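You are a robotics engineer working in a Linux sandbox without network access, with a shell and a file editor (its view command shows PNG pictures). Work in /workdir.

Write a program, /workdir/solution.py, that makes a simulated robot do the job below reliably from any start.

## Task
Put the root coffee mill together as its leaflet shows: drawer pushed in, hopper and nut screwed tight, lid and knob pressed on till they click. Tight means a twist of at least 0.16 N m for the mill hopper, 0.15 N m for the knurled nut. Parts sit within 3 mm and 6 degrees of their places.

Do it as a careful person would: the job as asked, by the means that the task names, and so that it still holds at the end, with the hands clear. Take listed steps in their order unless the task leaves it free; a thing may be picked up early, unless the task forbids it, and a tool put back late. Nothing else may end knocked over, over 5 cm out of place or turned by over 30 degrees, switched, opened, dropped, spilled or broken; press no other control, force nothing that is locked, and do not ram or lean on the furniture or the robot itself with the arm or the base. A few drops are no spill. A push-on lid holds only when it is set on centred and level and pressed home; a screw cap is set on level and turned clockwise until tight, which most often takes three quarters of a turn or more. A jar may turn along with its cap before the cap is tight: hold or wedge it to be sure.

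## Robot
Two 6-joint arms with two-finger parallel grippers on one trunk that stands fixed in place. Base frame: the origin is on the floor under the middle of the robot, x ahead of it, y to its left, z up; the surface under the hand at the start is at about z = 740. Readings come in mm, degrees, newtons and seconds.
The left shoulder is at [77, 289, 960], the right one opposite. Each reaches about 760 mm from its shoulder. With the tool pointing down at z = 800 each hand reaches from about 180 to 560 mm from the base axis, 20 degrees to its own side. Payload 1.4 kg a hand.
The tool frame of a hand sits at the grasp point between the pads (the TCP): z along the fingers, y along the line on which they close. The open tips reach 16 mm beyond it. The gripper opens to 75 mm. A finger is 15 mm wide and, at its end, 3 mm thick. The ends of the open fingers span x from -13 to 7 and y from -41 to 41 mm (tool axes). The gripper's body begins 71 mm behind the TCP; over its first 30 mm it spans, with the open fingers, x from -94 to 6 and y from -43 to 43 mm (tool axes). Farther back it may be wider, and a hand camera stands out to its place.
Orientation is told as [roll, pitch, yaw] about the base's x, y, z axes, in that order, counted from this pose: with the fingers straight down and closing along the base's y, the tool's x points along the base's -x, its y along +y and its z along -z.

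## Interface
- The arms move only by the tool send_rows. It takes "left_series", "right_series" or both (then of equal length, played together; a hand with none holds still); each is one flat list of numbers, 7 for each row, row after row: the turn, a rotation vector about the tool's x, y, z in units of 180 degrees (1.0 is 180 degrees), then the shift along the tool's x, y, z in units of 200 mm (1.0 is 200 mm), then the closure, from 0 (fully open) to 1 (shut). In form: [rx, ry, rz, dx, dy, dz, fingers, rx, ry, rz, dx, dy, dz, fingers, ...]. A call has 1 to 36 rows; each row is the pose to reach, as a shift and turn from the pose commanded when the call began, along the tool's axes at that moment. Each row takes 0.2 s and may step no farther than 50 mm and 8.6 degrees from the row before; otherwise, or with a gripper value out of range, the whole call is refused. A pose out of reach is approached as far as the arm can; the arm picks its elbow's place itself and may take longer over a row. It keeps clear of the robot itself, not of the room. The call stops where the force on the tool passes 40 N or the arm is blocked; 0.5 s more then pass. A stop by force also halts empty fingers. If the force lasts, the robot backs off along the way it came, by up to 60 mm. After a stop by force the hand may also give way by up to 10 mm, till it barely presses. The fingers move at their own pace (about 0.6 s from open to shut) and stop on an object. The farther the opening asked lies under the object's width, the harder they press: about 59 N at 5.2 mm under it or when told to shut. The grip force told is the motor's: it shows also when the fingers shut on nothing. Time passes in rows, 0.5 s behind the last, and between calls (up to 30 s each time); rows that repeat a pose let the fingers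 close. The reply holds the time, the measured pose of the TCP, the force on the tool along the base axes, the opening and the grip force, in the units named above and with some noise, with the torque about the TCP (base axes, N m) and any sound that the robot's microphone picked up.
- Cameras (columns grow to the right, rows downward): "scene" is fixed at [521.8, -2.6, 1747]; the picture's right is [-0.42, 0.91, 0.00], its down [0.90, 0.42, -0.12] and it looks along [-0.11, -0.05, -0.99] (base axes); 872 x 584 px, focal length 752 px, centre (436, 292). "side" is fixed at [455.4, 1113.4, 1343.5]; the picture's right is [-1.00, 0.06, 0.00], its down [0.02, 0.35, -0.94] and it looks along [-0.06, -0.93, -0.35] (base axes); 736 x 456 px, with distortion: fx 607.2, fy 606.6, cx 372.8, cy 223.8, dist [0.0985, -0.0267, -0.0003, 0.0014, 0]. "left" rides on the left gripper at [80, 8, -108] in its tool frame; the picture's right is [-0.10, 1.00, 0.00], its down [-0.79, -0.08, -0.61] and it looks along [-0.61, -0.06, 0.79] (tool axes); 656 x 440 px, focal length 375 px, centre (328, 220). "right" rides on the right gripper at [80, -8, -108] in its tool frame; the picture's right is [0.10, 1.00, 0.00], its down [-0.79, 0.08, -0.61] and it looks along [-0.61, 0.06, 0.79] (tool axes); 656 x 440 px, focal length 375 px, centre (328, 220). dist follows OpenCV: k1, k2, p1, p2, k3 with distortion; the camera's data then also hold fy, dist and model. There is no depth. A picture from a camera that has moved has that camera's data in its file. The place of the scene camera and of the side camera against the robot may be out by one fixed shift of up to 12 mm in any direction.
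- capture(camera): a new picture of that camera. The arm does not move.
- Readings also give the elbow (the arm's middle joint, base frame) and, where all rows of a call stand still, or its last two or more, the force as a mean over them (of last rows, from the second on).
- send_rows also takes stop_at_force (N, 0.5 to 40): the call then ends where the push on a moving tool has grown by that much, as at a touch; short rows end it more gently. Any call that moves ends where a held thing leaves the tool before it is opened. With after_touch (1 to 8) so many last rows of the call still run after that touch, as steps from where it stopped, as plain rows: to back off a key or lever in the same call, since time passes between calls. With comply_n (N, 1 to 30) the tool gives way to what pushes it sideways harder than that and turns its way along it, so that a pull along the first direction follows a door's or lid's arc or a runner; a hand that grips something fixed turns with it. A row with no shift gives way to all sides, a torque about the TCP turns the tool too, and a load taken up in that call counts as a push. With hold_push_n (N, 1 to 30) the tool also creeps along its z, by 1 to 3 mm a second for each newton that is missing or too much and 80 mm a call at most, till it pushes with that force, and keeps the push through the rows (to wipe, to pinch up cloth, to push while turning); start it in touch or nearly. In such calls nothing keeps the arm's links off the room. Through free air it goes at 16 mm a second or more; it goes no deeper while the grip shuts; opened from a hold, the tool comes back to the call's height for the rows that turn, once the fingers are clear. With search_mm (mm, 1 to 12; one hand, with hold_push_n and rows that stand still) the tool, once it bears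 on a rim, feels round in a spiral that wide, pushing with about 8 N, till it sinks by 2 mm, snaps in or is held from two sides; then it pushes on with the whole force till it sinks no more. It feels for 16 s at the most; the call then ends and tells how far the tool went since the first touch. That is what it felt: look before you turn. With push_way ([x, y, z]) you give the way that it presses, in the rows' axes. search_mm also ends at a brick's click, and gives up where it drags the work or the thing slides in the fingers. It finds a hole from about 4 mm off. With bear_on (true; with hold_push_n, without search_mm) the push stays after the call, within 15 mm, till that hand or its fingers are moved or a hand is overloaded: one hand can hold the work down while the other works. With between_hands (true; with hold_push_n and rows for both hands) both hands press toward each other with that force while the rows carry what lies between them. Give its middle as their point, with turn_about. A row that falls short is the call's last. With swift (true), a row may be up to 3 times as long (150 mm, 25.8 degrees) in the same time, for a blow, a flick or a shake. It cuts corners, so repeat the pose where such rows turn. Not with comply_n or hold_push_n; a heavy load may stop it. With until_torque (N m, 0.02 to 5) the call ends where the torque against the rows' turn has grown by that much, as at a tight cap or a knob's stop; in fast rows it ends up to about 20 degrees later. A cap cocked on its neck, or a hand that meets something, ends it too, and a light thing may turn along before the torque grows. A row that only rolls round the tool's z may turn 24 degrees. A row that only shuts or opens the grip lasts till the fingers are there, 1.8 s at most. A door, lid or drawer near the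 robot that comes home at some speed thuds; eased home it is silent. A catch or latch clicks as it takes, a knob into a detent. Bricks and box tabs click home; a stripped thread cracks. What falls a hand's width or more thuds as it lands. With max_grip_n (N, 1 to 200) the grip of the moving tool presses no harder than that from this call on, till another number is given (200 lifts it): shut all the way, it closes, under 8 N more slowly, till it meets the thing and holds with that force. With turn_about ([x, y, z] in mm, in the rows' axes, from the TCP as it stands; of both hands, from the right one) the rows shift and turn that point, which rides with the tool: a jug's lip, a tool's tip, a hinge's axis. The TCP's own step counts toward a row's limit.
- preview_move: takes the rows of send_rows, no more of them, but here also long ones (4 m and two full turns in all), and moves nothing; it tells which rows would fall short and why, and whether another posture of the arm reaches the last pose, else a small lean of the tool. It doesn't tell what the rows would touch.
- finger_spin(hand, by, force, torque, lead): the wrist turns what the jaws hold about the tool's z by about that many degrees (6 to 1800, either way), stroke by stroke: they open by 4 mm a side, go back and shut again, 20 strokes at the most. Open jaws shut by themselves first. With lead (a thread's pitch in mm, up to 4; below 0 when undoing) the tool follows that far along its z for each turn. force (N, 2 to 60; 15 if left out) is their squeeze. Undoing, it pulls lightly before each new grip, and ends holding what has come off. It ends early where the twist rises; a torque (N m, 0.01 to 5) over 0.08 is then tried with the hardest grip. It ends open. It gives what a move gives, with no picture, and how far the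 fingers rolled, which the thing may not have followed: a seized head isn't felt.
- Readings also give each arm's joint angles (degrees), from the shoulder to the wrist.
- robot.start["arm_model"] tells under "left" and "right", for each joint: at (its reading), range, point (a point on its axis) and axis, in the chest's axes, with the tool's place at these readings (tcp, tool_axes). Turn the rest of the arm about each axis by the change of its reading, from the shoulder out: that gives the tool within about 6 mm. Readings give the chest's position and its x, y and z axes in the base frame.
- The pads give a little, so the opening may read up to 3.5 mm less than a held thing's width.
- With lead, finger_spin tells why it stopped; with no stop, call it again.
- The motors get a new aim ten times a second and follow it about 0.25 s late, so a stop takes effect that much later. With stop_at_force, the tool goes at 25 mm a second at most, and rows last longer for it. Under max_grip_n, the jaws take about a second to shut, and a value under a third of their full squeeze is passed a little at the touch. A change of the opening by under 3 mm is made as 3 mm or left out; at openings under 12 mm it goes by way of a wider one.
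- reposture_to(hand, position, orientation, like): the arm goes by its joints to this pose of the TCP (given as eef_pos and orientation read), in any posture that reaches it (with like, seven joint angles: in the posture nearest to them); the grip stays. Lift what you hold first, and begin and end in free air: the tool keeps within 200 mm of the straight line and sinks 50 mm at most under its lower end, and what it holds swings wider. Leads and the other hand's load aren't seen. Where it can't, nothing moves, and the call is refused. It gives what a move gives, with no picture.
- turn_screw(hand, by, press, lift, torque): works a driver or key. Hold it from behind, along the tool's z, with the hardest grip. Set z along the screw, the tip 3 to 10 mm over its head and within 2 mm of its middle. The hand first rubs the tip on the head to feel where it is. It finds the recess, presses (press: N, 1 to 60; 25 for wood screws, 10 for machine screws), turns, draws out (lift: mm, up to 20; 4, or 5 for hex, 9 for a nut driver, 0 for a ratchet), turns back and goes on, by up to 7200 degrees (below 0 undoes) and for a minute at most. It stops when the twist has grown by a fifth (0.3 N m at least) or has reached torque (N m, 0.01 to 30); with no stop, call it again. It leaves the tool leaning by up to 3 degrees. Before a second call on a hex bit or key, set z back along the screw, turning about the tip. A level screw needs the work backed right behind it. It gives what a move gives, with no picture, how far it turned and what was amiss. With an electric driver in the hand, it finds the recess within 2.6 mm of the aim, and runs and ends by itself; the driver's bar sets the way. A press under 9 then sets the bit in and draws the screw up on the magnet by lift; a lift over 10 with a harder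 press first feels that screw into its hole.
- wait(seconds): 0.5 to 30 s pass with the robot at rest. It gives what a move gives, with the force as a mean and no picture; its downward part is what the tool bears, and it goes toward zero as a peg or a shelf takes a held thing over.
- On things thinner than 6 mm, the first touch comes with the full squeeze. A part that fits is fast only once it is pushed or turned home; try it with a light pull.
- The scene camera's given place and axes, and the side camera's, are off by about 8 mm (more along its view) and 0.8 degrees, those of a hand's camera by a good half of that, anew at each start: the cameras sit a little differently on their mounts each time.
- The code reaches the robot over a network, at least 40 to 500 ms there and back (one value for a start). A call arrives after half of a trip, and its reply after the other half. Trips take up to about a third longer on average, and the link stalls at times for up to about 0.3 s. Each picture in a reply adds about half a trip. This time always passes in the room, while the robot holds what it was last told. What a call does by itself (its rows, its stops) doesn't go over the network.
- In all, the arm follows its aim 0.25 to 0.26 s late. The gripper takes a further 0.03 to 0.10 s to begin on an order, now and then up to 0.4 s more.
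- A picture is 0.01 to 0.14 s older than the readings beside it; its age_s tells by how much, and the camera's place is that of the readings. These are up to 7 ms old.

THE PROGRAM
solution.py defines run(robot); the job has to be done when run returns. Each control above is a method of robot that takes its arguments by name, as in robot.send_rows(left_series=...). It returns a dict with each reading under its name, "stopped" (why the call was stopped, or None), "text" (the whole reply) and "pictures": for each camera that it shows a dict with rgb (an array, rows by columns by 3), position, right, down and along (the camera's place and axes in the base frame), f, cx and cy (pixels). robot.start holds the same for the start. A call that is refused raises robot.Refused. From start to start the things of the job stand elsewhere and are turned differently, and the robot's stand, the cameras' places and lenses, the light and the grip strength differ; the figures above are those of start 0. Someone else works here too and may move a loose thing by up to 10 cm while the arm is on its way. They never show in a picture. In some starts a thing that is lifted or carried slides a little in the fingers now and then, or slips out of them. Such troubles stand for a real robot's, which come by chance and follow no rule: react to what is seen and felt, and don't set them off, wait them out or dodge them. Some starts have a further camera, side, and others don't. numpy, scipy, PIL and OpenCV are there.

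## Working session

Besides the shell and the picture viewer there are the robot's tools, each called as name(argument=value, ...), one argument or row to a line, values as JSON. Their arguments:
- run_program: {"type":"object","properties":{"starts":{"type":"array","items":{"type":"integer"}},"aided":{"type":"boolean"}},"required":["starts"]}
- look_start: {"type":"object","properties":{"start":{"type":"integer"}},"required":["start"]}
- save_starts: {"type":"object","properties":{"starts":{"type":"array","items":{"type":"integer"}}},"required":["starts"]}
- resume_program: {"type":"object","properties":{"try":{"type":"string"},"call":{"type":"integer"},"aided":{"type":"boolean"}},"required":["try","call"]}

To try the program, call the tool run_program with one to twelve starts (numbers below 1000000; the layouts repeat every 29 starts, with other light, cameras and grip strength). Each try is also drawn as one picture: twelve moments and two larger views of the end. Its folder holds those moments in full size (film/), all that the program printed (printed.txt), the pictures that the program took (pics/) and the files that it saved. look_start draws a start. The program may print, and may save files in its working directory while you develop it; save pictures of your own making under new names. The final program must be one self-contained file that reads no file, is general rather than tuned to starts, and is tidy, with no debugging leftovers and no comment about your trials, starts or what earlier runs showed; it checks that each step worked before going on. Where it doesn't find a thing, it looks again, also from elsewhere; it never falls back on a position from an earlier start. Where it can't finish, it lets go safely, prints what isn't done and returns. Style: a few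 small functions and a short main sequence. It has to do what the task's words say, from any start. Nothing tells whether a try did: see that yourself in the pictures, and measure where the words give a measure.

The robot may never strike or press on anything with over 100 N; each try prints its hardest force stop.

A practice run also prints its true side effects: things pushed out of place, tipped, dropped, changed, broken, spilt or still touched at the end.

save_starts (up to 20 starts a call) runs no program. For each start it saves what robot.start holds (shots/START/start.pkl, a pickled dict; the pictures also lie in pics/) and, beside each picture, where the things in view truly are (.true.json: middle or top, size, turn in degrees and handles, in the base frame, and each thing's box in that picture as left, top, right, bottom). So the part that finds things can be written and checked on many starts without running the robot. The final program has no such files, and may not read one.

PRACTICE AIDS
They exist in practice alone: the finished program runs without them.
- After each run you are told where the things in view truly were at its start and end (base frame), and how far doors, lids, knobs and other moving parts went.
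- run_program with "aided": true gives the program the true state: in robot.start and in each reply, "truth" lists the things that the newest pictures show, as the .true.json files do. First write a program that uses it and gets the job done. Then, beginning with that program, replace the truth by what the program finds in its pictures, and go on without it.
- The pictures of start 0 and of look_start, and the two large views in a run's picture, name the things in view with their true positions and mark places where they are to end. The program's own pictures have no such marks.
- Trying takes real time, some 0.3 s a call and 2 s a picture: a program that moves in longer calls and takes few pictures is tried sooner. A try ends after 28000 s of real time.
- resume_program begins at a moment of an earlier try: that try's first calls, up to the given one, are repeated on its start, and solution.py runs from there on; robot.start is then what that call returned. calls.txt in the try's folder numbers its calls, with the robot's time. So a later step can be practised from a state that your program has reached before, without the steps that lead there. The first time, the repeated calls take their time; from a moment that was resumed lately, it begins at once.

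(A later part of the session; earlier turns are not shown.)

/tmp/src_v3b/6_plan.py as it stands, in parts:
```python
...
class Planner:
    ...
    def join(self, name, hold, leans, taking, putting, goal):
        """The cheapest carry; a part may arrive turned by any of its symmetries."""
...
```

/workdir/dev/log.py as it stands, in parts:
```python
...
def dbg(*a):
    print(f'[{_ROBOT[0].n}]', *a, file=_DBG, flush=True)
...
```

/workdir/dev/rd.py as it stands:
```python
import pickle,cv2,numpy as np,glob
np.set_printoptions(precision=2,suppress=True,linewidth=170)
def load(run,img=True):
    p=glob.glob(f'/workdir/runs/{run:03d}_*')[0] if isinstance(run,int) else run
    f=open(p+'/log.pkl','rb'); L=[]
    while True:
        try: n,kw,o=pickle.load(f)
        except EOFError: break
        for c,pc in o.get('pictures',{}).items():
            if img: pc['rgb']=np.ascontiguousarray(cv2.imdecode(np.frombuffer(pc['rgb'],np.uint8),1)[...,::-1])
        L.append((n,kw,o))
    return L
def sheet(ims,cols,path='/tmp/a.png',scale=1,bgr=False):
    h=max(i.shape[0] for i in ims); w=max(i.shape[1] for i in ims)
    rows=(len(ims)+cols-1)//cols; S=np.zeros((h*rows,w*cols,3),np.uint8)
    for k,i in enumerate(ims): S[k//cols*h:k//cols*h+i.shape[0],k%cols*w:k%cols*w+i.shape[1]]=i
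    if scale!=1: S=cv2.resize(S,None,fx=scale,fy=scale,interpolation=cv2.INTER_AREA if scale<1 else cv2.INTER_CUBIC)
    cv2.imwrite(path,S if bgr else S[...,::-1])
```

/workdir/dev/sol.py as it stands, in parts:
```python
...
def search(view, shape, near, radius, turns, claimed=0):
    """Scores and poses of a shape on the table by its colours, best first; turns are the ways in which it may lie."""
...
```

View /tmp/a.png

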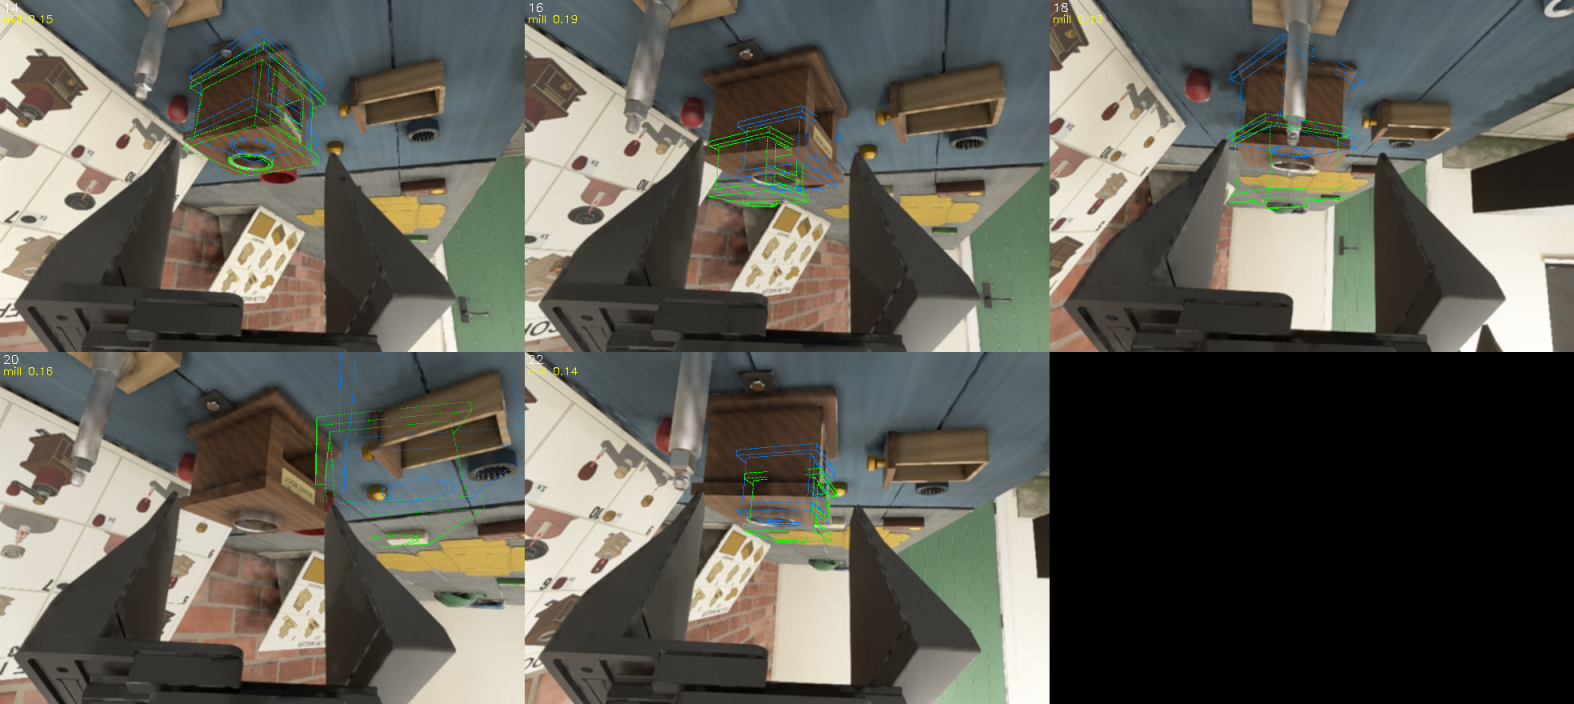

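```bash
cd /workdir; cat > dev/sum.sh <<'E'
#!/bin/bash
grep "STEP\|DROP\|EXAM\|TRUE\|CARRY\|FAIL\|FETCHED\|END\|INSPECT\|TROUBLE" /workdir/runs/$1/dbg.txt | sed -n "/STEP.* $2/,/STEP/p" | grep -v "FAIL\|TROUBLE dropped" | sed "s/  */ /g; s/\[ /[/g; s/; the commanded.*//; s/'//g; s/array//; s/, n: .*//" | cut -c1-${4:-150} | head -${3:-60}
E
chmod +x dev/sum.sh; grep -h END runs/036*/dbg.txt; dev/sum.sh 036_start24 knob; dev/sum.sh 036_start24 nut 50
```

```text
[22] t=78 END cpu 16 wall 73
[21] t=78 END cpu 16 wall 68
[2218] t=9064 END cpu 2842 wall 7786
[21] t=78 END cpu 18 wall 73
[1494] t=5956 END cpu 1656 wall 5357
[1384] t=4932 END cpu 1179 wall 4433
[836] t=2840 END cpu 640 wall 2609
[1269] t=4312 END cpu 948 wall 3733
[17] t=66 STEP knob
[17] CARRY knob right pitch 15 15 cost 0.4 tip 11 SEAT
[28] DROP knob 117 tilt 48 [237.4 -0.5 893.3]
[42] EXAM knob True [244.6 -87.7 754.6] -> [243.5 -85.8 752.3] tilt 87
[42] TRUE knob {centre: [245.0, -82.0, 753.0], size: [25.0, 25.0, 29.0], yaw: -127.0, tilt: 90, foot_top_z: [735.0, 770.0]
[42] CARRY knob left pitch 0 -35 cost 25.8 tip 6 (aside, ([353.4, 104. ]), 52)
[69] EXAM knob True [337. 91.4 752.5] -> [337.6 95.7 752.4] tilt 85
[69] TRUE knob {centre: [339.0, 98.0, 752.0], size: [25.0, 25.0, 29.0], yaw: -43.0, tilt: 90, foot_top_z: [737.0, 767.0]
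[69] CARRY knob right pitch 45 -35 cost 8.5 tip 7 (aside, ([392.3, 48.6]), 5)
[96] EXAM knob True [391.1 46.1 754.6] -> [391.3 49.7 754.6] tilt 0
[96] TRUE knob {centre: [393.0, 53.0, 754.0], size: [25.0, 25.0, 29.0], yaw: 45.0, tilt: 0, foot_top_z: [740.0, 769.0]
[96] CARRY knob right pitch 15 15 cost 0.6 tip 11 SEAT
[111] FETCHED knob [2. 64. 194.]
[116] t=416 STEP nut
[116] t=416 STEP nut
[116] CARRY nut right pitch 38 38 cost 3.3 tip 4 SEAT
[128] DROP nut 52 tilt 30 [536.8 156. 820.1]
[142] EXAM crank False [279.6 -114.8 750. ] -> [279.6 -114.8 750. ] tilt 90
[142] TRUE crank {centre: [145.0, -127.0, 753.0], size: [84.0, 20.0, 26.0], yaw: 131.0, tilt: 0, foot_top_z: [740.0, 765.0]
[147] EXAM crank False [279.8 -114.8 750. ] -> [279.8 -114.8 750. ] tilt 90
[147] TRUE crank {centre: [145.0, -127.0, 753.0], size: [84.0, 20.0, 26.0], yaw: 131.0, tilt: 0, foot_top_z: [740.0, 765.0]
[150] EXAM crank False [206.7 -98.1 752.8] -> [206.7 -98.1 752.8] tilt 0
[150] TRUE crank {centre: [145.0, -127.0, 753.0], size: [84.0, 20.0, 26.0], yaw: 131.0, tilt: 0, foot_top_z: [740.0, 765.0]
[152] TROUBLE the right arm did not arrive: out of reach
[164] EXAM crank False [158.8 -487.7 750. ] -> [158.8 -487.7 750. ] tilt 90
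[164] TRUE crank {centre: [145.0, -127.0, 753.0], size: [84.0, 20.0, 26.0], yaw: 131.0, tilt: 0, foot_top_z: [740.0, 765.0]
[169] EXAM crank False [158. -487.9 750. ] -> [158. -487.9 750. ] tilt 90
[169] TRUE crank {centre: [145.0, -127.0, 753.0], size: [84.0, 20.0, 26.0], yaw: 131.0, tilt: 0, foot_top_z: [740.0, 765.0]
[174] EXAM crank False [158.6 -487.8 750. ] -> [158.6 -487.8 750. ] tilt 90
[174] TRUE crank {centre: [145.0, -127.0, 753.0], size: [84.0, 20.0, 26.0], yaw: 131.0, tilt: 0, foot_top_z: [740.0, 765.0]
[179] EXAM crank False [159. -488.6 750. ] -> [159. -488.6 750. ] tilt 90
[179] TRUE crank {centre: [145.0, -127.0, 753.0], size: [84.0, 20.0, 26.0], yaw: 131.0, tilt: 0, foot_top_z: [740.0, 765.0]
[190] EXAM crank False [526.2 -295.4 750. ] -> [526.2 -295.4 750. ] tilt 90
[190] TRUE crank {centre: [145.0, -127.0, 753.0], size: [84.0, 20.0, 26.0], yaw: 131.0, tilt: 0, foot_top_z: [740.0, 765.0]
[195] EXAM crank False [528.4 -295.2 750. ] -> [528.4 -295.2 750. ] tilt 90
[195] TRUE crank {centre: [145.0, -127.0, 753.0], size: [84.0, 20.0, 26.0], yaw: 131.0, tilt: 0, foot_top_z: [740.0, 765.0]
[202] EXAM crank False [539.9 -264.1 750. ] -> [539.9 -264.1 750. ] tilt 90
[202] TRUE crank {centre: [145.0, -127.0, 753.0], size: [84.0, 20.0, 26.0], yaw: 131.0, tilt: 0, foot_top_z: [740.0, 765.0]
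[207] EXAM crank False [540.1 -264.3 750. ] -> [540.1 -264.3 750. ] tilt 90
[207] TRUE crank {centre: [145.0, -127.0, 753.0], size: [84.0, 20.0, 26.0], yaw: 131.0, tilt: 0, foot_top_z: [740.0, 765.0]
[214] EXAM crank True [710. -16.2 752.8] -> [722. -56.4 762. ] tilt 27
[214] TRUE crank {centre: [145.0, -127.0, 753.0], size: [84.0, 20.0, 26.0], yaw: 131.0, tilt: 0, foot_top_z: [740.0, 765.0]
[221] EXAM nut False [534.2 152.9 753.5] -> [534.2 152.9 753.5] tilt 30
[221] TRUE nut {centre: [579.0, 213.0, 748.0], size: [25.0, 25.0, 17.0], yaw: 55.0, tilt: 0, foot_top_z: [740.0, 757.0]
[239] TROUBLE the nut was not found
[251] EXAM crank True [722. -56.4 762. ] -> [765.9 -128.8 752.7] tilt 151
[251] TRUE crank {centre: [145.0, -127.0, 753.0], size: [84.0, 20.0, 26.0], yaw: 131.0, tilt: 0, foot_top_z: [740.0, 765.0]
[270] TROUBLE the nut was not found
[282] EXAM crank True [765.9 -128.8 752.7] -> [779.9 -113.8 763.7] tilt 32
[282] TRUE crank {centre: [145.0, -127.0, 753.0], size: [84.0, 20.0, 26.0], yaw: 131.0, tilt: 0, foot_top_z: [740.0, 765.0]
[301] TROUBLE the nut was not found
[306] t=1138 STEP burr
```

```bash
cd /workdir; grep -n "capture" runs/036_start24/calls.txt | sed -n 1,3p; cat > dev/tr.py <<'E'
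"""tr.py RUN name a b: truth of a thing over the calls"""
import rd,sys
KEY={'drawer':'mill drawer','spindle':'burr spindle','burr':'ring burr','hopper':'mill hopper','lid':'hopper lid','spacer':'spacer ring','crank':'mill crank','nut':'knurled nut','knob':'crank knob'}
L=rd.load('/workdir/runs/'+sys.argv[1],False); last=None
for n in range(int(sys.argv[3]),min(int(sys.argv[4]),len(L))):
    t=L[n][2].get('truth') or []; t=t['things'] if isinstance(t,dict) else t
    for x in t:
        if x['name']==KEY.get(sys.argv[2],sys.argv[2]):
            v=(x['centre'],x['yaw'],x.get('tilt'))
            if v!=last: print(n,list(L[n][2]['pictures']),*v); last=v
print('scenes',[n for n in range(int(sys.argv[3]),min(int(sys.argv[4]),len(L))) if 'scene' in L[n][2]['pictures']])
E
cd dev; python tr.py 036_start24 crank 0 160; cd ..; python dev/ov.py 036_start24 5 32 132 147 150 -n -k3 -s0.8
```

```text
1:1 0.2 s capture
3:3 8.1 s capture
5:5 15.3 s capture
0 ['scene', 'right', 'left', 'side'] [207.0, -91.0, 753.0] 125.0 0
38 [] [145.0, -127.0, 753.0] 131.0 0
scenes [0, 5, 35, 36, 63, 90, 135, 136, 158, 159]Traceback (most recent call last):
  File "/workdir/dev/ov.py", line 18, in <module>
    im=cv2.imdecode(np.frombuffer(list(L[n][2]['pictures'].values())[0]['rgb'],np.uint8),1); h,w=im.shape[:2]
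                                  ~~~~~~~~~~~~~~~~~~~~~~~~~~~~~~~~~~^^^
IndexError: list index out of range
```

```bash
cd /workdir; sed -n 28,46p runs/036_start24/calls.txt | tr '\n' ';'; python dev/ov.py 036_start24 35 40 42 63 148:151 -n -k3 -s0.8
```

```text
28 96.5 s send_rows;29 97.8 s send_rows;30 99.2 s send_rows;31 100.5 s send_rows;32 104.6 s send_rows;33 112.5 s send_rows;34 114.2 s send_rows;35 114.3 s capture;36 118.6 s capture;37 121.2 s send_rows;38 129.4 s send_rows;39 131.9 s send_rows;40 132.0 s capture;41 141.2 s send_rows;42 141.3 s capture;43 165.9 s send_rows;44 169.0 s send_rows;45 177.1 s send_rows;46 180.4 s send_rows;
```

View /tmp/a.png

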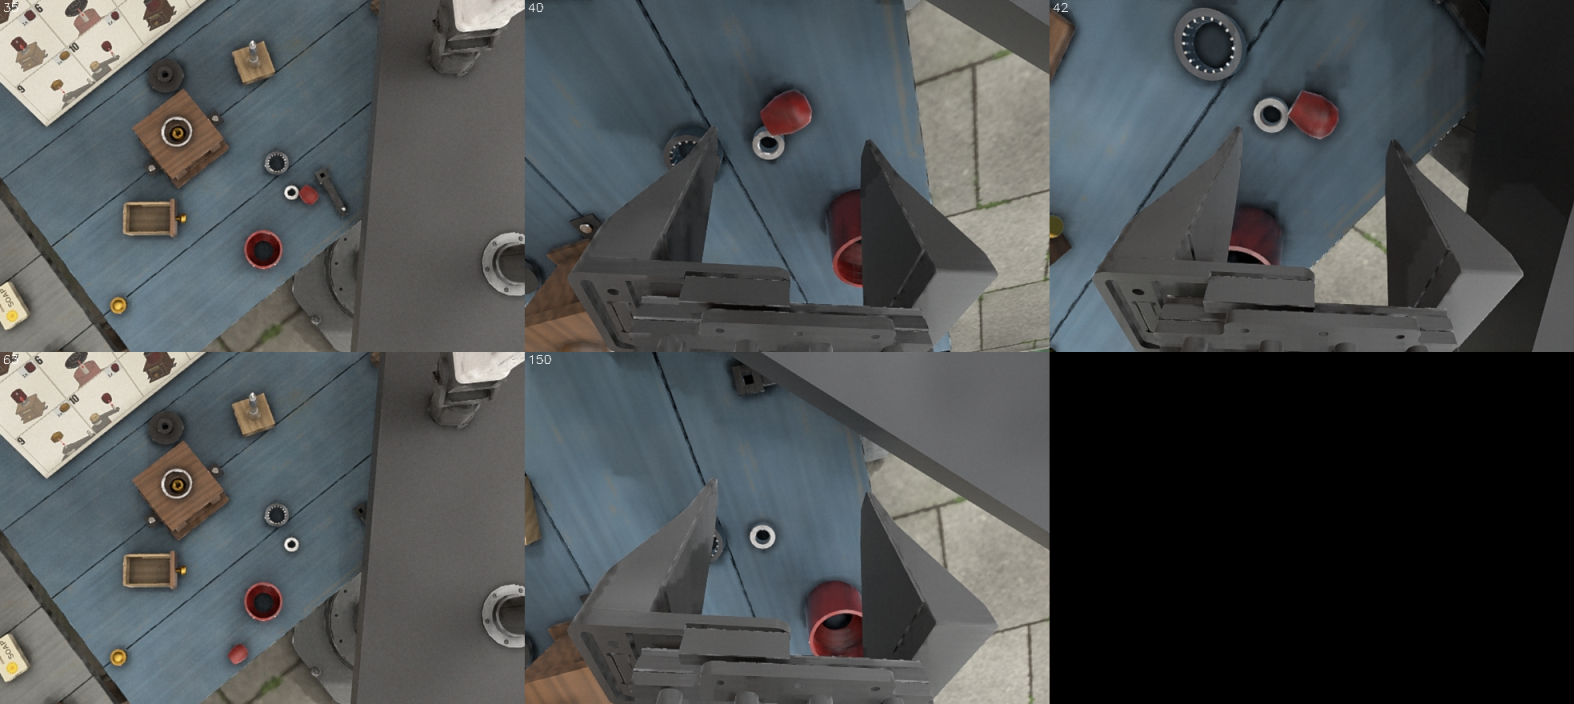

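```bash
cd /workdir; cat > dev/sum.sh <<'E'
#!/bin/bash
grep "STEP\|DROP\|EXAM\|TRUE\|CARRY\|FAIL\|FETCHED\|END\|INSPECT\|TROUBLE" /workdir/runs/$1/dbg.txt | sed -n "/STEP.* $2/,/STEP/p" | grep -v "FAIL\|TROUBLE dropped" | grep -v "${4:-XXX}" | python3 -c "
import sys,re
last=None
for l in sys.stdin:
    l=re.sub(r' +',' ',l.strip()).replace('[ ','[').split('; the comm')[0]
    if ' TRUE ' in l:
        m=re.search(r\"centre': \[(.*?)\].*?yaw': (.*?),.*?tilt': (\d+)\",l); v=m and ' '.join(m.groups()).replace('.0','').replace(',','')
        print(' T',v,end='') if v!=last else 0; last=v; continue
    l=re.sub(r'(\d)\.\d*',r'\1',l).replace('array','').replace(\"'aside',\",'')
    if 'False' in l and 'EXAM' in l: l=l.split(' ->')[0]
    print('\n'+l,end='')
print()" | head -${3:-60}
E
dev/sum.sh 036_start24 lid 40 crank; for n in lid spacer drawer spindle; do dev/sum.sh 036_start26 $n 30; done
```

```text
[420] t=1526 STEP lid
[420] CARRY lid right pitch 15 15 cost 0 tip 10 SEAT
[433] DROP lid 126 tilt 47 [514 -278 894]
[453] EXAM lid False [508 -280 764] T 583 6 749 180 180
[458] EXAM lid True [580 -0 748] -> [582 0 749] tilt 179
[458] CARRY lid left pitch 40 -35 cost 35 tip 5 ( ([375, 102]), 105)
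[463] INSPECT lid False
[463] CARRY lid left pitch 48 -32 cost 34 tip 5 ( ([375, 102 ]), 99)
[465] INSPECT lid False
[465] CARRY lid left pitch 45 -35 cost 35 tip 5 ( ([375, 102]), 99)
[467] INSPECT lid False
[467] CARRY lid left pitch 48 -32 cost 35 tip 6 ( ([399, 126]), 103)
[491] EXAM lid True [375 90 748] -> [372 93 749] tilt 179 T 378 98 749 -87 180
[491] CARRY lid left pitch 50 -35 cost 35 tip 5 ( ([421, 151]), 95)
[493] INSPECT lid False
[493] CARRY lid left pitch 40 -35 cost 35 tip 6 ( ([421, 151]), 105)
[499] CARRY lid left pitch 45 -35 cost 35 tip 5 ( ([421, 151]), 104)
[505] CARRY lid right pitch 43 -32 cost 34 tip 6 ( ([270, -159]), 103)
[510] INSPECT lid False
[510] CARRY lid right pitch 40 -35 cost 34 tip 6 ( ([270, -464]), 103)
[512] INSPECT lid False
[512] CARRY lid left pitch -20 55 cost 37 tip 7 ( ([293, -136]), 106)
[517] INSPECT lid False
[517] CARRY lid right pitch 33 -32 cost 36 tip 6 ( ([270, -160]), 113)
[522] INSPECT lid False
[522] CARRY lid right pitch 40 -35 cost 34 tip 5 ( ([233, -142]), 103)
[528] TROUBLE the right arm did not arrive: stopped in row 7 (right hand): the force on the tool passed its limit at 40 N (the readings are from after the stop)
[606] EXAM lid True [376 90 748] -> [377 93 749] tilt 179
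[606] CARRY lid left pitch 45 -35 cost 34 tip 5 ( ([439, 159]), 99)
[608] INSPECT lid False
[608] CARRY lid left pitch 40 -35 cost 36 tip 6 ( ([438, 159]), 108)
[610] INSPECT lid False
[610] CARRY lid left pitch 33 -32 cost 37 tip 6 ( ([439, 160]), 118)
[634] EXAM lid True [447 177 748] -> [446 183 750] tilt 171 T 445 169 764 -149 124
[634] CARRY lid right pitch 50 -35 cost 35 tip 6 ( ([256, -475]), 102)
[639] INSPECT lid False
[639] CARRY lid left pitch 48 -32 cost 34 tip 6 ( ([399 , 126]), 98)
[648] CARRY lid right pitch 45 -35 cost 35 tip 6 ( ([280, -450]), 95)
[679] EXAM lid True [249 -480 748] -> [247 -479 749] tilt 175 T 248 -474 749 145 180

[239] t=743 STEP lid
[239] CARRY lid right pitch 23 23 cost 0 tip 10 SEAT
[251] DROP lid 108 tilt 55 [502 -298 880]
[264] EXAM lid True [566 -239 748] -> [563 -241 750] tilt 172 T 496 -297 749 121 0
[264] CARRY lid right pitch 43 -32 cost 37 tip 6 ( ([226, -99]), 112)
[266] INSPECT lid False
[266] CARRY lid right pitch 43 -32 cost 35 tip 4 ( ([226, -124]), 106)
[274] CARRY lid right pitch 40 -35 cost 35 tip 4 ( ([226, -124 ]), 109)
[280] CARRY lid right pitch 40 -35 cost 35 tip 5 ( ([226, -123]), 108)
[286] CARRY lid right pitch 40 -35 cost 35 tip 5 ( ([226, -124 ]), 108)
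[288] INSPECT lid False
[288] CARRY lid right pitch 40 -35 cost 35 tip 5 ( ([226, -123]), 108)
[294] CARRY lid right pitch 40 -35 cost 35 tip 5 ( ([226, -124]), 108)
[296] INSPECT lid False
[296] CARRY lid right pitch 33 -32 cost 37 tip 5 ( ([226, -124 ]), 118)
[302] CARRY lid right pitch 33 -32 cost 37 tip 5 ( ([226, -124 ]), 118)
[304] INSPECT lid False
[304] CARRY lid right pitch 48 -32 cost 35 tip 9 ( ([227 , -124]), 102)
[330] EXAM lid True [188 -135 748] -> [189 -137 749] tilt 179
[330] CARRY lid left pitch -35 55 cost 34 tip 5 ( ([310 , -142]), 91)
[335] INSPECT lid False
[335] CARRY lid left pitch -35 55 cost 33 tip 5 ( ([356, -48 ]), 84)
[337] INSPECT lid False
[337] TROUBLE the way for the lid could not be cleared
[349] EXAM lid True [187 -134 748] -> [187 -132 749] tilt 175
[349] CARRY lid left pitch -35 55 cost 35 tip 5 ( ([356, -47]), 94)
[354] INSPECT lid False
[354] CARRY lid left pitch -35 55 cost 34 tip 3 ( ([356, -47]), 85)
[356] INSPECT lid False

[598] t=2081 STEP spacer
[606] EXAM spacer False [169 -482 751] T 451 -189 744 63 0
[612] EXAM spacer True [767 -114 751] -> [749 -123 751 ] tilt 45
[612] TROUBLE there is no way to take the spacer
[624] EXAM spacer False [766 -114 751]
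[629] EXAM spacer True [656 -214 751] -> [656 -217 752 ] tilt 110
[629] TROUBLE there is no way to take the spacer
[641] EXAM spacer True [766 -114 751] -> [752 -118 750 ] tilt 35
[641] TROUBLE there is no way to take the spacer
[653] EXAM spacer True [767 -114 751] -> [757 -121 751] tilt 63
[653] TROUBLE there is no way to take the spacer
[665] EXAM spacer True [767 -114 751] -> [776 -102 751] tilt 65
[665] TROUBLE there is no way to take the spacer
[670] t=2330 STEP drawer

[670] t=2330 STEP drawer
[670] CARRY burr left pitch 10 10 cost 4 tip 7 ( ([290, 42 ]), 0)
[688] CARRY lid right pitch 0 0 cost 3 tip 10 ( ([434, -318 ]), 0)
[708] CARRY nut left pitch 18 18 cost 4 tip 4 ( ([266, -6 ]), 0)
[725] CARRY drawer left pitch 30 30 cost 1 tip 10 SEAT
[736] DROP drawer 120 tilt 58 [560 1 917]
[750] EXAM drawer True [628 -44 757] -> [629 -45 756] tilt 176 T 647 -47 756 122 175
[759] EXAM hopper True [681 -79 776] -> [681 -74 765 ] tilt 0 T 698 -79 765 53 0
[768] EXAM spacer False [767 -114 751] T 451 -189 744 63 0
[769] TROUBLE the right hand cannot look there
[781] EXAM drawer True [628 -43 757] -> [630 -44 756] tilt 177 T 647 -47 756 122 175
[790] EXAM hopper True [681 -79 776] -> [683 -73 765 ] tilt 0 T 698 -79 765 53 0
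[799] EXAM spacer True [767 -114 751] -> [760 -116 750] tilt 41 T 451 -189 744 63 0
[799] TROUBLE there is no way to take the drawer
[811] EXAM drawer True [628 -44 757] -> [631 -44 756] tilt 177 T 647 -47 756 122 175
[820] EXAM hopper True [680 -79 776] -> [682 -72 765 ] tilt 0 T 698 -79 765 53 0
[829] EXAM spacer False [767 -114 751] T 451 -189 744 63 0
[834] EXAM spacer False [657 -215 751]
[839] EXAM spacer True [760 -116 750] -> [721 -152 750] tilt 42
[839] TROUBLE there is no way to take the drawer
[851] EXAM drawer True [628 -43 757] -> [630 -46 755] tilt 176 T 647 -47 756 122 175
[860] EXAM hopper True [680 -79 776] -> [677 -81 765 ] tilt 0 T 698 -79 765 53 0
[869] EXAM spacer True [766 -114 751] -> [720 -151 749] tilt 30 T 451 -189 744 63 0
[869] TROUBLE there is no way to take the drawer
[874] t=3066 STEP spindle

[874] t=3066 STEP spindle
[879] EXAM hopper False [681 -78 776] T 698 -79 765 53 0
[884] EXAM hopper True [677 -81 765 ] -> [677 -85 765 ] tilt 0
[893] EXAM spacer False [766 -114 751] T 451 -189 744 63 0
[898] EXAM spacer True [788 -134 751] -> [748 -123 750] tilt 39
[898] CARRY spindle right pitch 15 15 cost 0 tip 55 SEAT
[910] DROP spindle 68 tilt 28 [408 -235 836]
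[923] EXAM drawer True [628 -44 757] -> [629 -46 756] tilt 176 T 647 -47 756 122 175
[930] EXAM hopper False [681 -78 776] T 698 -79 765 53 0
[935] EXAM hopper True [677 -85 765 ] -> [676 -83 765 ] tilt 0
[944] EXAM spacer False [767 -114 751] T 451 -189 744 63 0
[949] EXAM spacer False [657 -214 751]
[952] EXAM spacer False [748 -123 750]
[957] EXAM spacer False [243 -417 751]
[962] EXAM spacer False [171 -481 751 ]
[975] EXAM spacer True [180 -6 751 ] -> [220 48 752 ] tilt 69
[983] EXAM spindle False [495 -370 759] T 255 -382 749 26 95
[986] EXAM spindle False [544 -320 759]
[989] EXAM spindle False [386 -242 787]
[994] EXAM spindle True [238 -384 759] -> [237 -382 753] tilt 88
[994] CARRY spindle right pitch 8 -80 cost 13 tip 8 SEAT
[1005] TROUBLE the spindle has shifted in the fingers
[1020] EXAM drawer True [628 -43 757] -> [630 -44 756] tilt 177 T 647 -47 756 122 175
[1027] EXAM hopper False [681 -78 776] T 698 -79 765 53 0
[1032] EXAM hopper True [676 -83 765 ] -> [679 -87 765 ] tilt 0
[1039] EXAM spacer False [220 48 752 ] T 451 -189 744 63 0
[1046] EXAM spacer True [240 -416 751] -> [249 -413 751] tilt 79
[1053] EXAM spindle True [234 -382 759] -> [235 -384 750] tilt 93 T 251 -381 749 26 95
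[1053] CARRY spindle right pitch 15 -78 cost 17 tip 4 SEAT
```

```bash
cd /workdir; cat > dev/scenes.py <<'E'
"""scenes.py RUN n..: scene pictures and their change from the first overview"""
import rd,sys,cv2,numpy as np
L=rd.load('/workdir/runs/'+sys.argv[1],False); S=[n for n in range(1,len(L)) if 'scene' in L[n][2]['pictures']]
g=lambda n:cv2.imdecode(np.frombuffer(L[n][2]['pictures']['scene']['rgb'],np.uint8),1); ims=[]
for a in sys.argv[2:]:
    n=max(k for k in S if k<=int(a)); im=g(n); f=lambda i:np.log(cv2.GaussianBlur(i.astype(np.float32),(0,0),1)+10)
    d=f(im)-f(g(S[0])); d-=np.median(d.reshape(-1,3),0); print(n,np.percentile(abs(d).max(2),[50,90,99]))
    ims+=[im,np.clip(128+d*300,0,255).astype(np.uint8)]
rd.sheet(ims,2,bgr=True)
E
python dev/scenes.py 036_start26 264 750
```

```text
258 [0.01 0.07 0.75]
744 [0.01 0.23 0.98]
```

View /tmp/a.png

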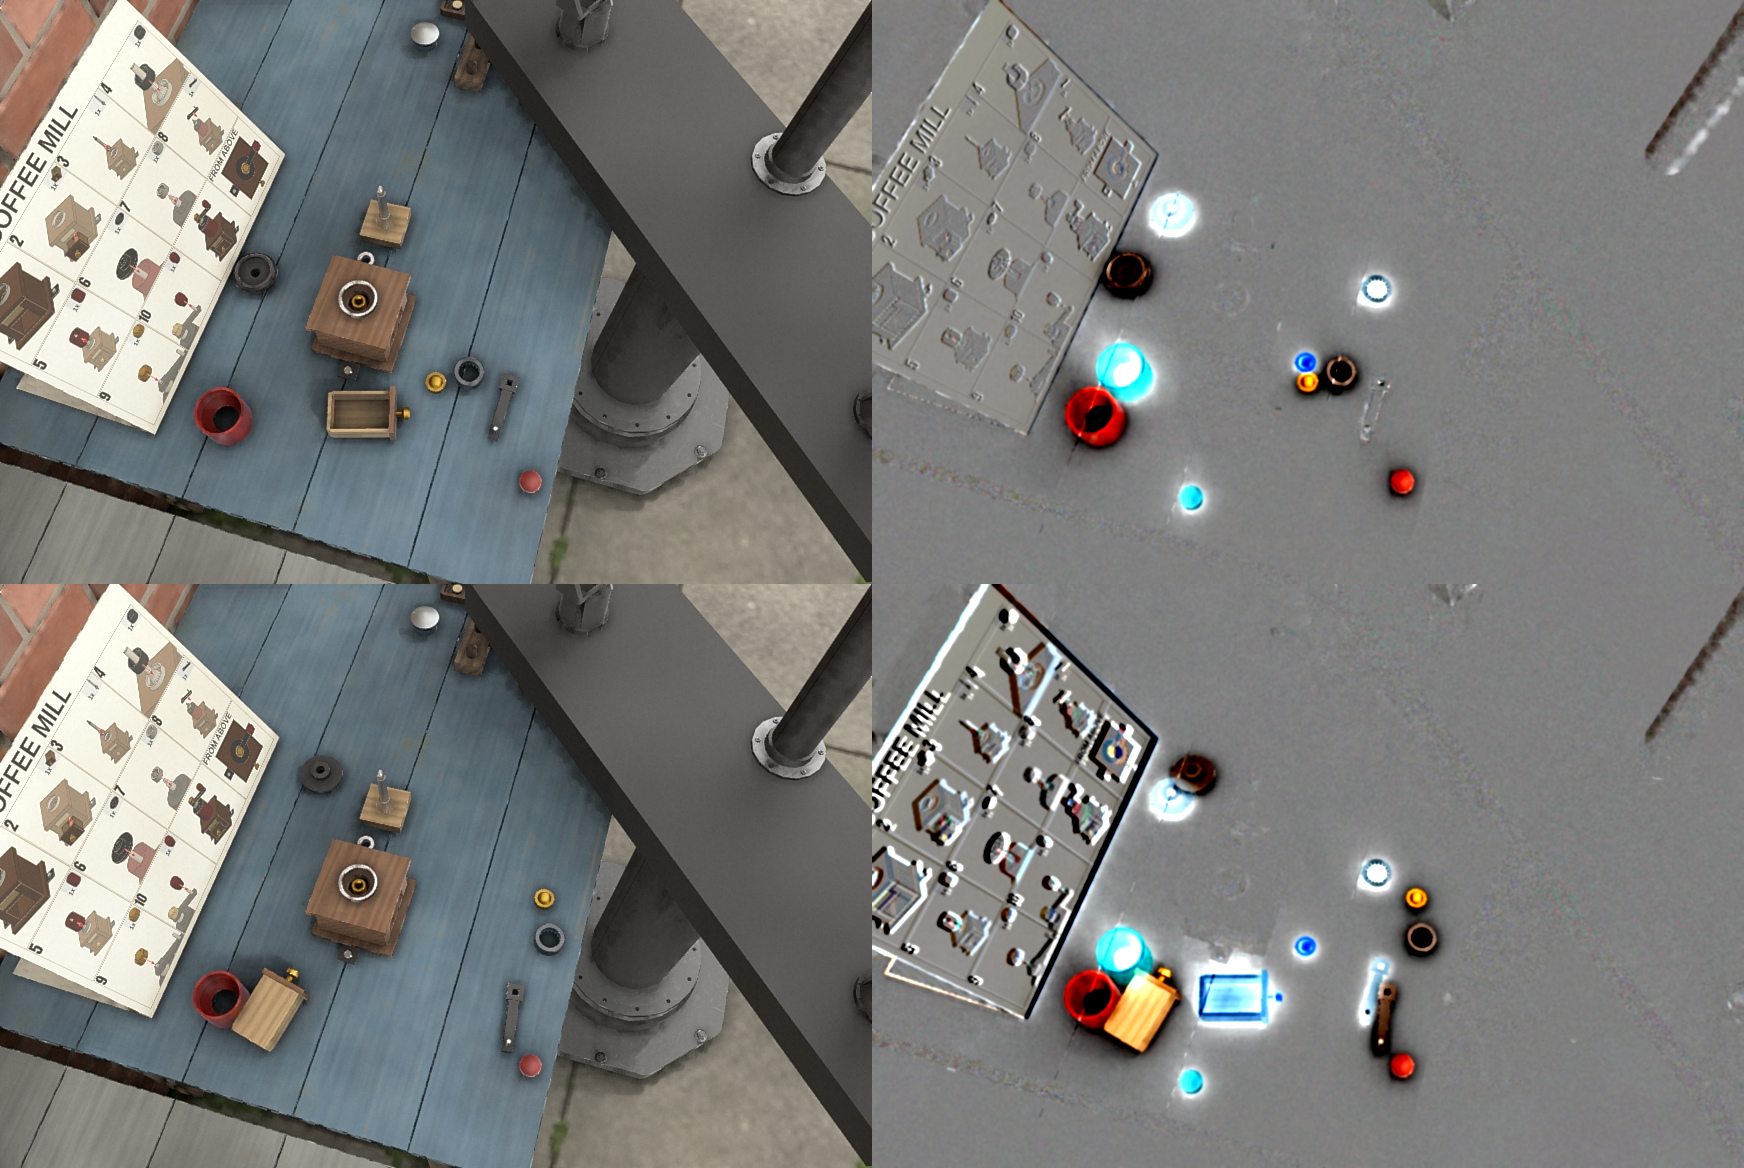

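```bash
cd /workdir; for n in spacer drawer spindle; do dev/sum.sh 036_start27 $n 16; done;  for n in knob burr hopper spindle; do dev/sum.sh 036_start3 $n 16; done; for n in nut hopper crank; do dev/sum.sh 036_start12 $n 14; done; dev/sum.sh 036_start24 spindle 20 crank
```

```text
[475] t=1583 STEP spacer
[475] CARRY spacer right pitch 30 30 cost 2 tip 2 SEAT
[488] DROP spacer 50 tilt 40 [625 -103 824]
[502] EXAM spacer False [681 -47 744] T 674 -65 744 140 0
[507] EXAM spacer False [742 -97 751]
[510] EXAM spacer False [623 -106 750]
[515] EXAM spacer True [680 -47 744] -> [752 -89 751] tilt 71
[515] TROUBLE there is no way to take the spacer
[527] EXAM spacer True [681 -46 744] -> [674 -57 750] tilt 37
[527] TROUBLE there is no way to take the spacer
[539] EXAM spacer True [681 -46 744] -> [678 -52 744] tilt 0
[539] CARRY spacer right pitch 45 45 cost 5 tip 2 SEAT
[556] FETCHED spacer [-1 -1 188]
[561] t=1852 STEP drawer

[561] t=1852 STEP drawer
[561] CARRY crank right pitch 3 3 cost 3 tip 1 ( ([357, -244]), 0)
[575] CARRY drawer right pitch 0 0 cost 0 tip 26 SEAT
[586] DROP drawer 74 tilt 36 [333 -123 845]
[599] EXAM drawer True [368 -176 757] -> [369 -172 757] tilt 180 T 367 -186 758 53 180
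[599] CARRY drawer right pitch 55 -35 cost 39 tip 18 ( ([268, -451]), 90)
[628] EXAM drawer True [260 -470 788] -> [257 -465 789] tilt 89 T 256 -479 789 120 90
[628] CARRY drawer right pitch 50 -35 cost 9 tip 50 ( ([253, -147 ]), 4)
[636] TROUBLE the fingers missed the drawer
[647] EXAM drawer True [260 -472 788] -> [255 -465 789 ] tilt 90
[647] CARRY drawer right pitch -35 45 cost 8 tip 50 ( ([394, -459 ]), 10)
[656] TROUBLE the fingers missed the drawer
[666] EXAM drawer True [260 -468 788] -> [255 -464 789] tilt 89 T 255 -477 789 119 90
[666] CARRY drawer right pitch 35 -35 cost 11 tip 50 ( ([259 , -174]), 19)
[674] TROUBLE the fingers missed the drawer

[706] t=2343 STEP spindle
[713] EXAM burr True [488 71 748 ] -> [492 66 748 ] tilt 0 T 486 53 748 -43 0
[713] CARRY spindle right pitch 15 15 cost 0 tip 55 SEAT
[727] DROP spindle 100 tilt 46 [501 -327 879]
[740] EXAM burr True [488 70 748 ] -> [490 67 748 ] tilt 0
[748] EXAM drawer True [257 -466 788] -> [258 -461 789] tilt 89 T 253 -474 789 119 90
[755] EXAM spindle False [365 -297 759] T 363 -312 752 114 100
[760] EXAM spindle False [484 -427 759]
[765] EXAM spindle True [467 -320 778] -> [491 -368 761] tilt 74
[765] TROUBLE there is no way to take the spindle
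[775] EXAM drawer True [257 -467 788] -> [254 -460 788] tilt 90 T 253 -474 789 119 90
[782] EXAM spindle False [367 -297 759] T 363 -312 752 114 100
[787] EXAM spindle False [484 -427 759]
[792] EXAM spindle False [491 -368 761]
[797] EXAM spindle False [366 -296 759]

[16] t=61 STEP knob
[16] CARRY knob right pitch 23 23 cost 1 tip 11 SEAT
[27] DROP knob 118 tilt 42 [508 20 893]
[41] EXAM knob True [464 -5 755] -> [464 -6 754] tilt 0 T 460 -7 755 -16 180
[41] CARRY knob right pitch 15 15 cost 0 tip 11 SEAT
[46] INSPECT knob False
[53] EXAM knob True [465 -6 754] -> [463 -6 754] tilt 0
[53] CARRY knob right pitch 15 15 cost 0 tip 11 SEAT
[61] CARRY knob right pitch 15 15 cost 0 tip 11 SEAT
[66] INSPECT knob False
[66] CARRY knob right pitch 15 15 cost 0 tip 11 SEAT
[81] FETCHED knob [-38 -6 195]
[82] TROUBLE the right arm did not arrive: out of reach
[84] TROUBLE the right arm did not arrive: out of reach
[102] EXAM knob True [464 -4 754] -> [463 -4 755] tilt 146 T 459 -5 755 85 145

[284] t=957 STEP burr
[284] CARRY burr right pitch 23 23 cost 1 tip 7 SEAT
[295] DROP burr 74 tilt 41 [475 -277 843]
[308] EXAM burr True [480 -210 748 ] -> [482 -207 748 ] tilt 0 T 479 -208 751 -172 169
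[308] CARRY burr right pitch 30 30 cost 3 tip 7 SEAT
[316] CARRY burr right pitch 30 30 cost 3 tip 7 SEAT
[324] CARRY burr right pitch 30 30 cost 3 tip 7 SEAT
[332] CARRY burr right pitch 30 30 cost 3 tip 7 SEAT
[340] CARRY burr right pitch 30 30 cost 3 tip 7 SEAT
[348] CARRY burr right pitch 30 30 cost 3 tip 7 SEAT
[356] CARRY burr right pitch 30 30 cost 3 tip 7 SEAT
[364] CARRY burr right pitch 30 30 cost 3 tip 7 SEAT
[372] CARRY burr right pitch 30 30 cost 3 tip 7 SEAT
[380] CARRY burr right pitch 30 30 cost 3 tip 7 SEAT
[388] CARRY burr right pitch 30 30 cost 3 tip 7 SEAT

[566] t=1798 STEP hopper
[566] CARRY hopper right pitch 45 45 cost 4 tip 22 SEAT
[587] DROP hopper 92 tilt 27 [675 -17 858]
[601] EXAM hopper True [808 -50 765 ] -> [781 -64 767] tilt 175 T 803 -47 765 16 180
[601] TROUBLE there is no way to take the hopper
[613] EXAM hopper True [808 -50 765 ] -> [795 -44 765] tilt 179
[613] TROUBLE there is no way to take the hopper
[625] EXAM hopper True [803 -46 776] -> [789 -39 765] tilt 179
[625] TROUBLE there is no way to take the hopper
[637] EXAM hopper True [803 -46 776] -> [794 -46 767] tilt 174
[637] TROUBLE there is no way to take the hopper
[642] t=2056 STEP lid

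[996] t=3260 STEP spindle
[996] CARRY spindle right pitch 15 15 cost 0 tip 55 SEAT
[1010] DROP spindle 86 tilt 25 [501 -343 856]
[1024] EXAM hopper True [804 -46 776] -> [808 -42 765] tilt 179 T 803 -47 765 16 180
[1032] EXAM spindle False [463 -475 791] T 534 -216 754 -89 88
[1035] EXAM spindle False [515 -411 759]
[1040] EXAM spindle False [504 -323 788]
[1045] EXAM spindle False [474 -518 749]
[1050] EXAM spindle True [462 -477 791] -> [461 -487 793] tilt 0
[1050] CARRY spindle right pitch 23 23 cost 1 tip 55 SEAT
[1054] INSPECT spindle False
[1061] EXAM hopper True [808 -50 765 ] -> [771 -42 765 ] tilt 0 T 803 -47 765 16 180
[1061] CARRY spindle right pitch 15 15 cost 0 tip 55 SEAT
[1071] TROUBLE the fingers missed the spindle
[1083] EXAM hopper True [803 -47 776] -> [804 -46 765] tilt 179

[88] t=294 STEP nut
[88] CARRY nut left pitch 38 38 cost 2 tip 4 SEAT
[103] DROP nut 122 tilt 27 [398 244 884]
[116] EXAM drawer True [410 31 757] -> [408 32 757] tilt 0 T 402 30 758 104 0
[125] EXAM nut True [289 274 751] -> [283 277 748] tilt 179 T 274 273 748 -42 180
[125] CARRY nut right pitch 48 -32 cost 34 tip 2 ( ([305, -297]), 100)
[129] INSPECT nut False
[129] CARRY nut right pitch 48 -32 cost 35 tip 2 ( ([329, -337]), 103)
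[131] INSPECT nut False
[131] CARRY nut left pitch -30 45 cost 34 tip 2 ( ([369, -60]), 104)
[135] INSPECT nut False
[135] CARRY nut left pitch -30 45 cost 34 tip 2 ( ([369, -60]), 104)
[137] INSPECT nut False

[448] t=2013 STEP hopper
[448] CARRY hopper left pitch 38 38 cost 2 tip 22 SEAT
[459] DROP hopper 83 tilt 34 [323 165 848]
[473] EXAM burr True [677 131 748 ] -> [676 132 748 ] tilt 0 T 668 131 748 62 0
[480] EXAM hopper False [335 158 776] T -365 -3079 32 85 90
[498] TROUBLE the hopper was not found
[523] TROUBLE the hopper was not found
[548] TROUBLE the hopper was not found
[572] TROUBLE the hopper was not found
[577] t=2449 STEP lid

[1561] t=6644 STEP crank
[1568] EXAM crank False [455 -152 752] T 449 -157 753 80 0
[1573] EXAM crank True [455 -152 752] -> [457 -154 752] tilt 0
[1573] CARRY crank right pitch 13 13 cost 7 tip 10 ( ([343, -237]), 0)
[1587] CARRY crank left pitch 38 38 cost 3 tip 1 SEAT
[1602] DROP crank 101 tilt 43 [372 -250 863]
[1616] EXAM crank True [413 -228 750 ] -> [417 -230 749] tilt 90 T 407 -233 749 -155 90
[1625] EXAM lid True [422 -144 748] -> [420 -145 748] tilt 0 T 414 -148 749 80 0
[1625] CARRY crank right pitch 0 0 cost 23 tip 2 ( ([360, -235]), 45)
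[1631] CARRY crank right pitch 0 35 cost 25 tip 3 ( ([449, 176]), 51)
[1633] INSPECT crank False
[1642] EXAM crank True [413 -229 750 ] -> [414 -231 749] tilt 89 T 407 -233 749 -155 90
[1642] CARRY crank right pitch 0 0 cost 23 tip 3 ( ([360, -235]), 44)

[1388] t=5586 STEP spindle
[1388] CARRY spindle right pitch 15 15 cost 0 tip 55 SEAT
[1399] DROP spindle 73 tilt 25 [358 -311 842]
[1410] TROUBLE the right hand cannot look there
[1431] EXAM lid True [463 147 748] -> [461 152 749] tilt 175 T 466 153 749 1 180
[1439] EXAM spindle True [269 -326 759] -> [268 -328 752 ] tilt 90 T 358 -293 794 -154 0
[1439] CARRY spindle right pitch -7 -7 cost 30 tip 6 ( ([366, -70]), 90)
[1463] EXAM spindle True [323 -98 759] -> [323 -99 750] tilt 93
[1463] CARRY spindle right pitch 30 -63 cost 6 tip 4 SEAT
[1477] FETCHED spindle [1 -0 96]
[1494] t=5956 END cpu 1656 wall 5357
```

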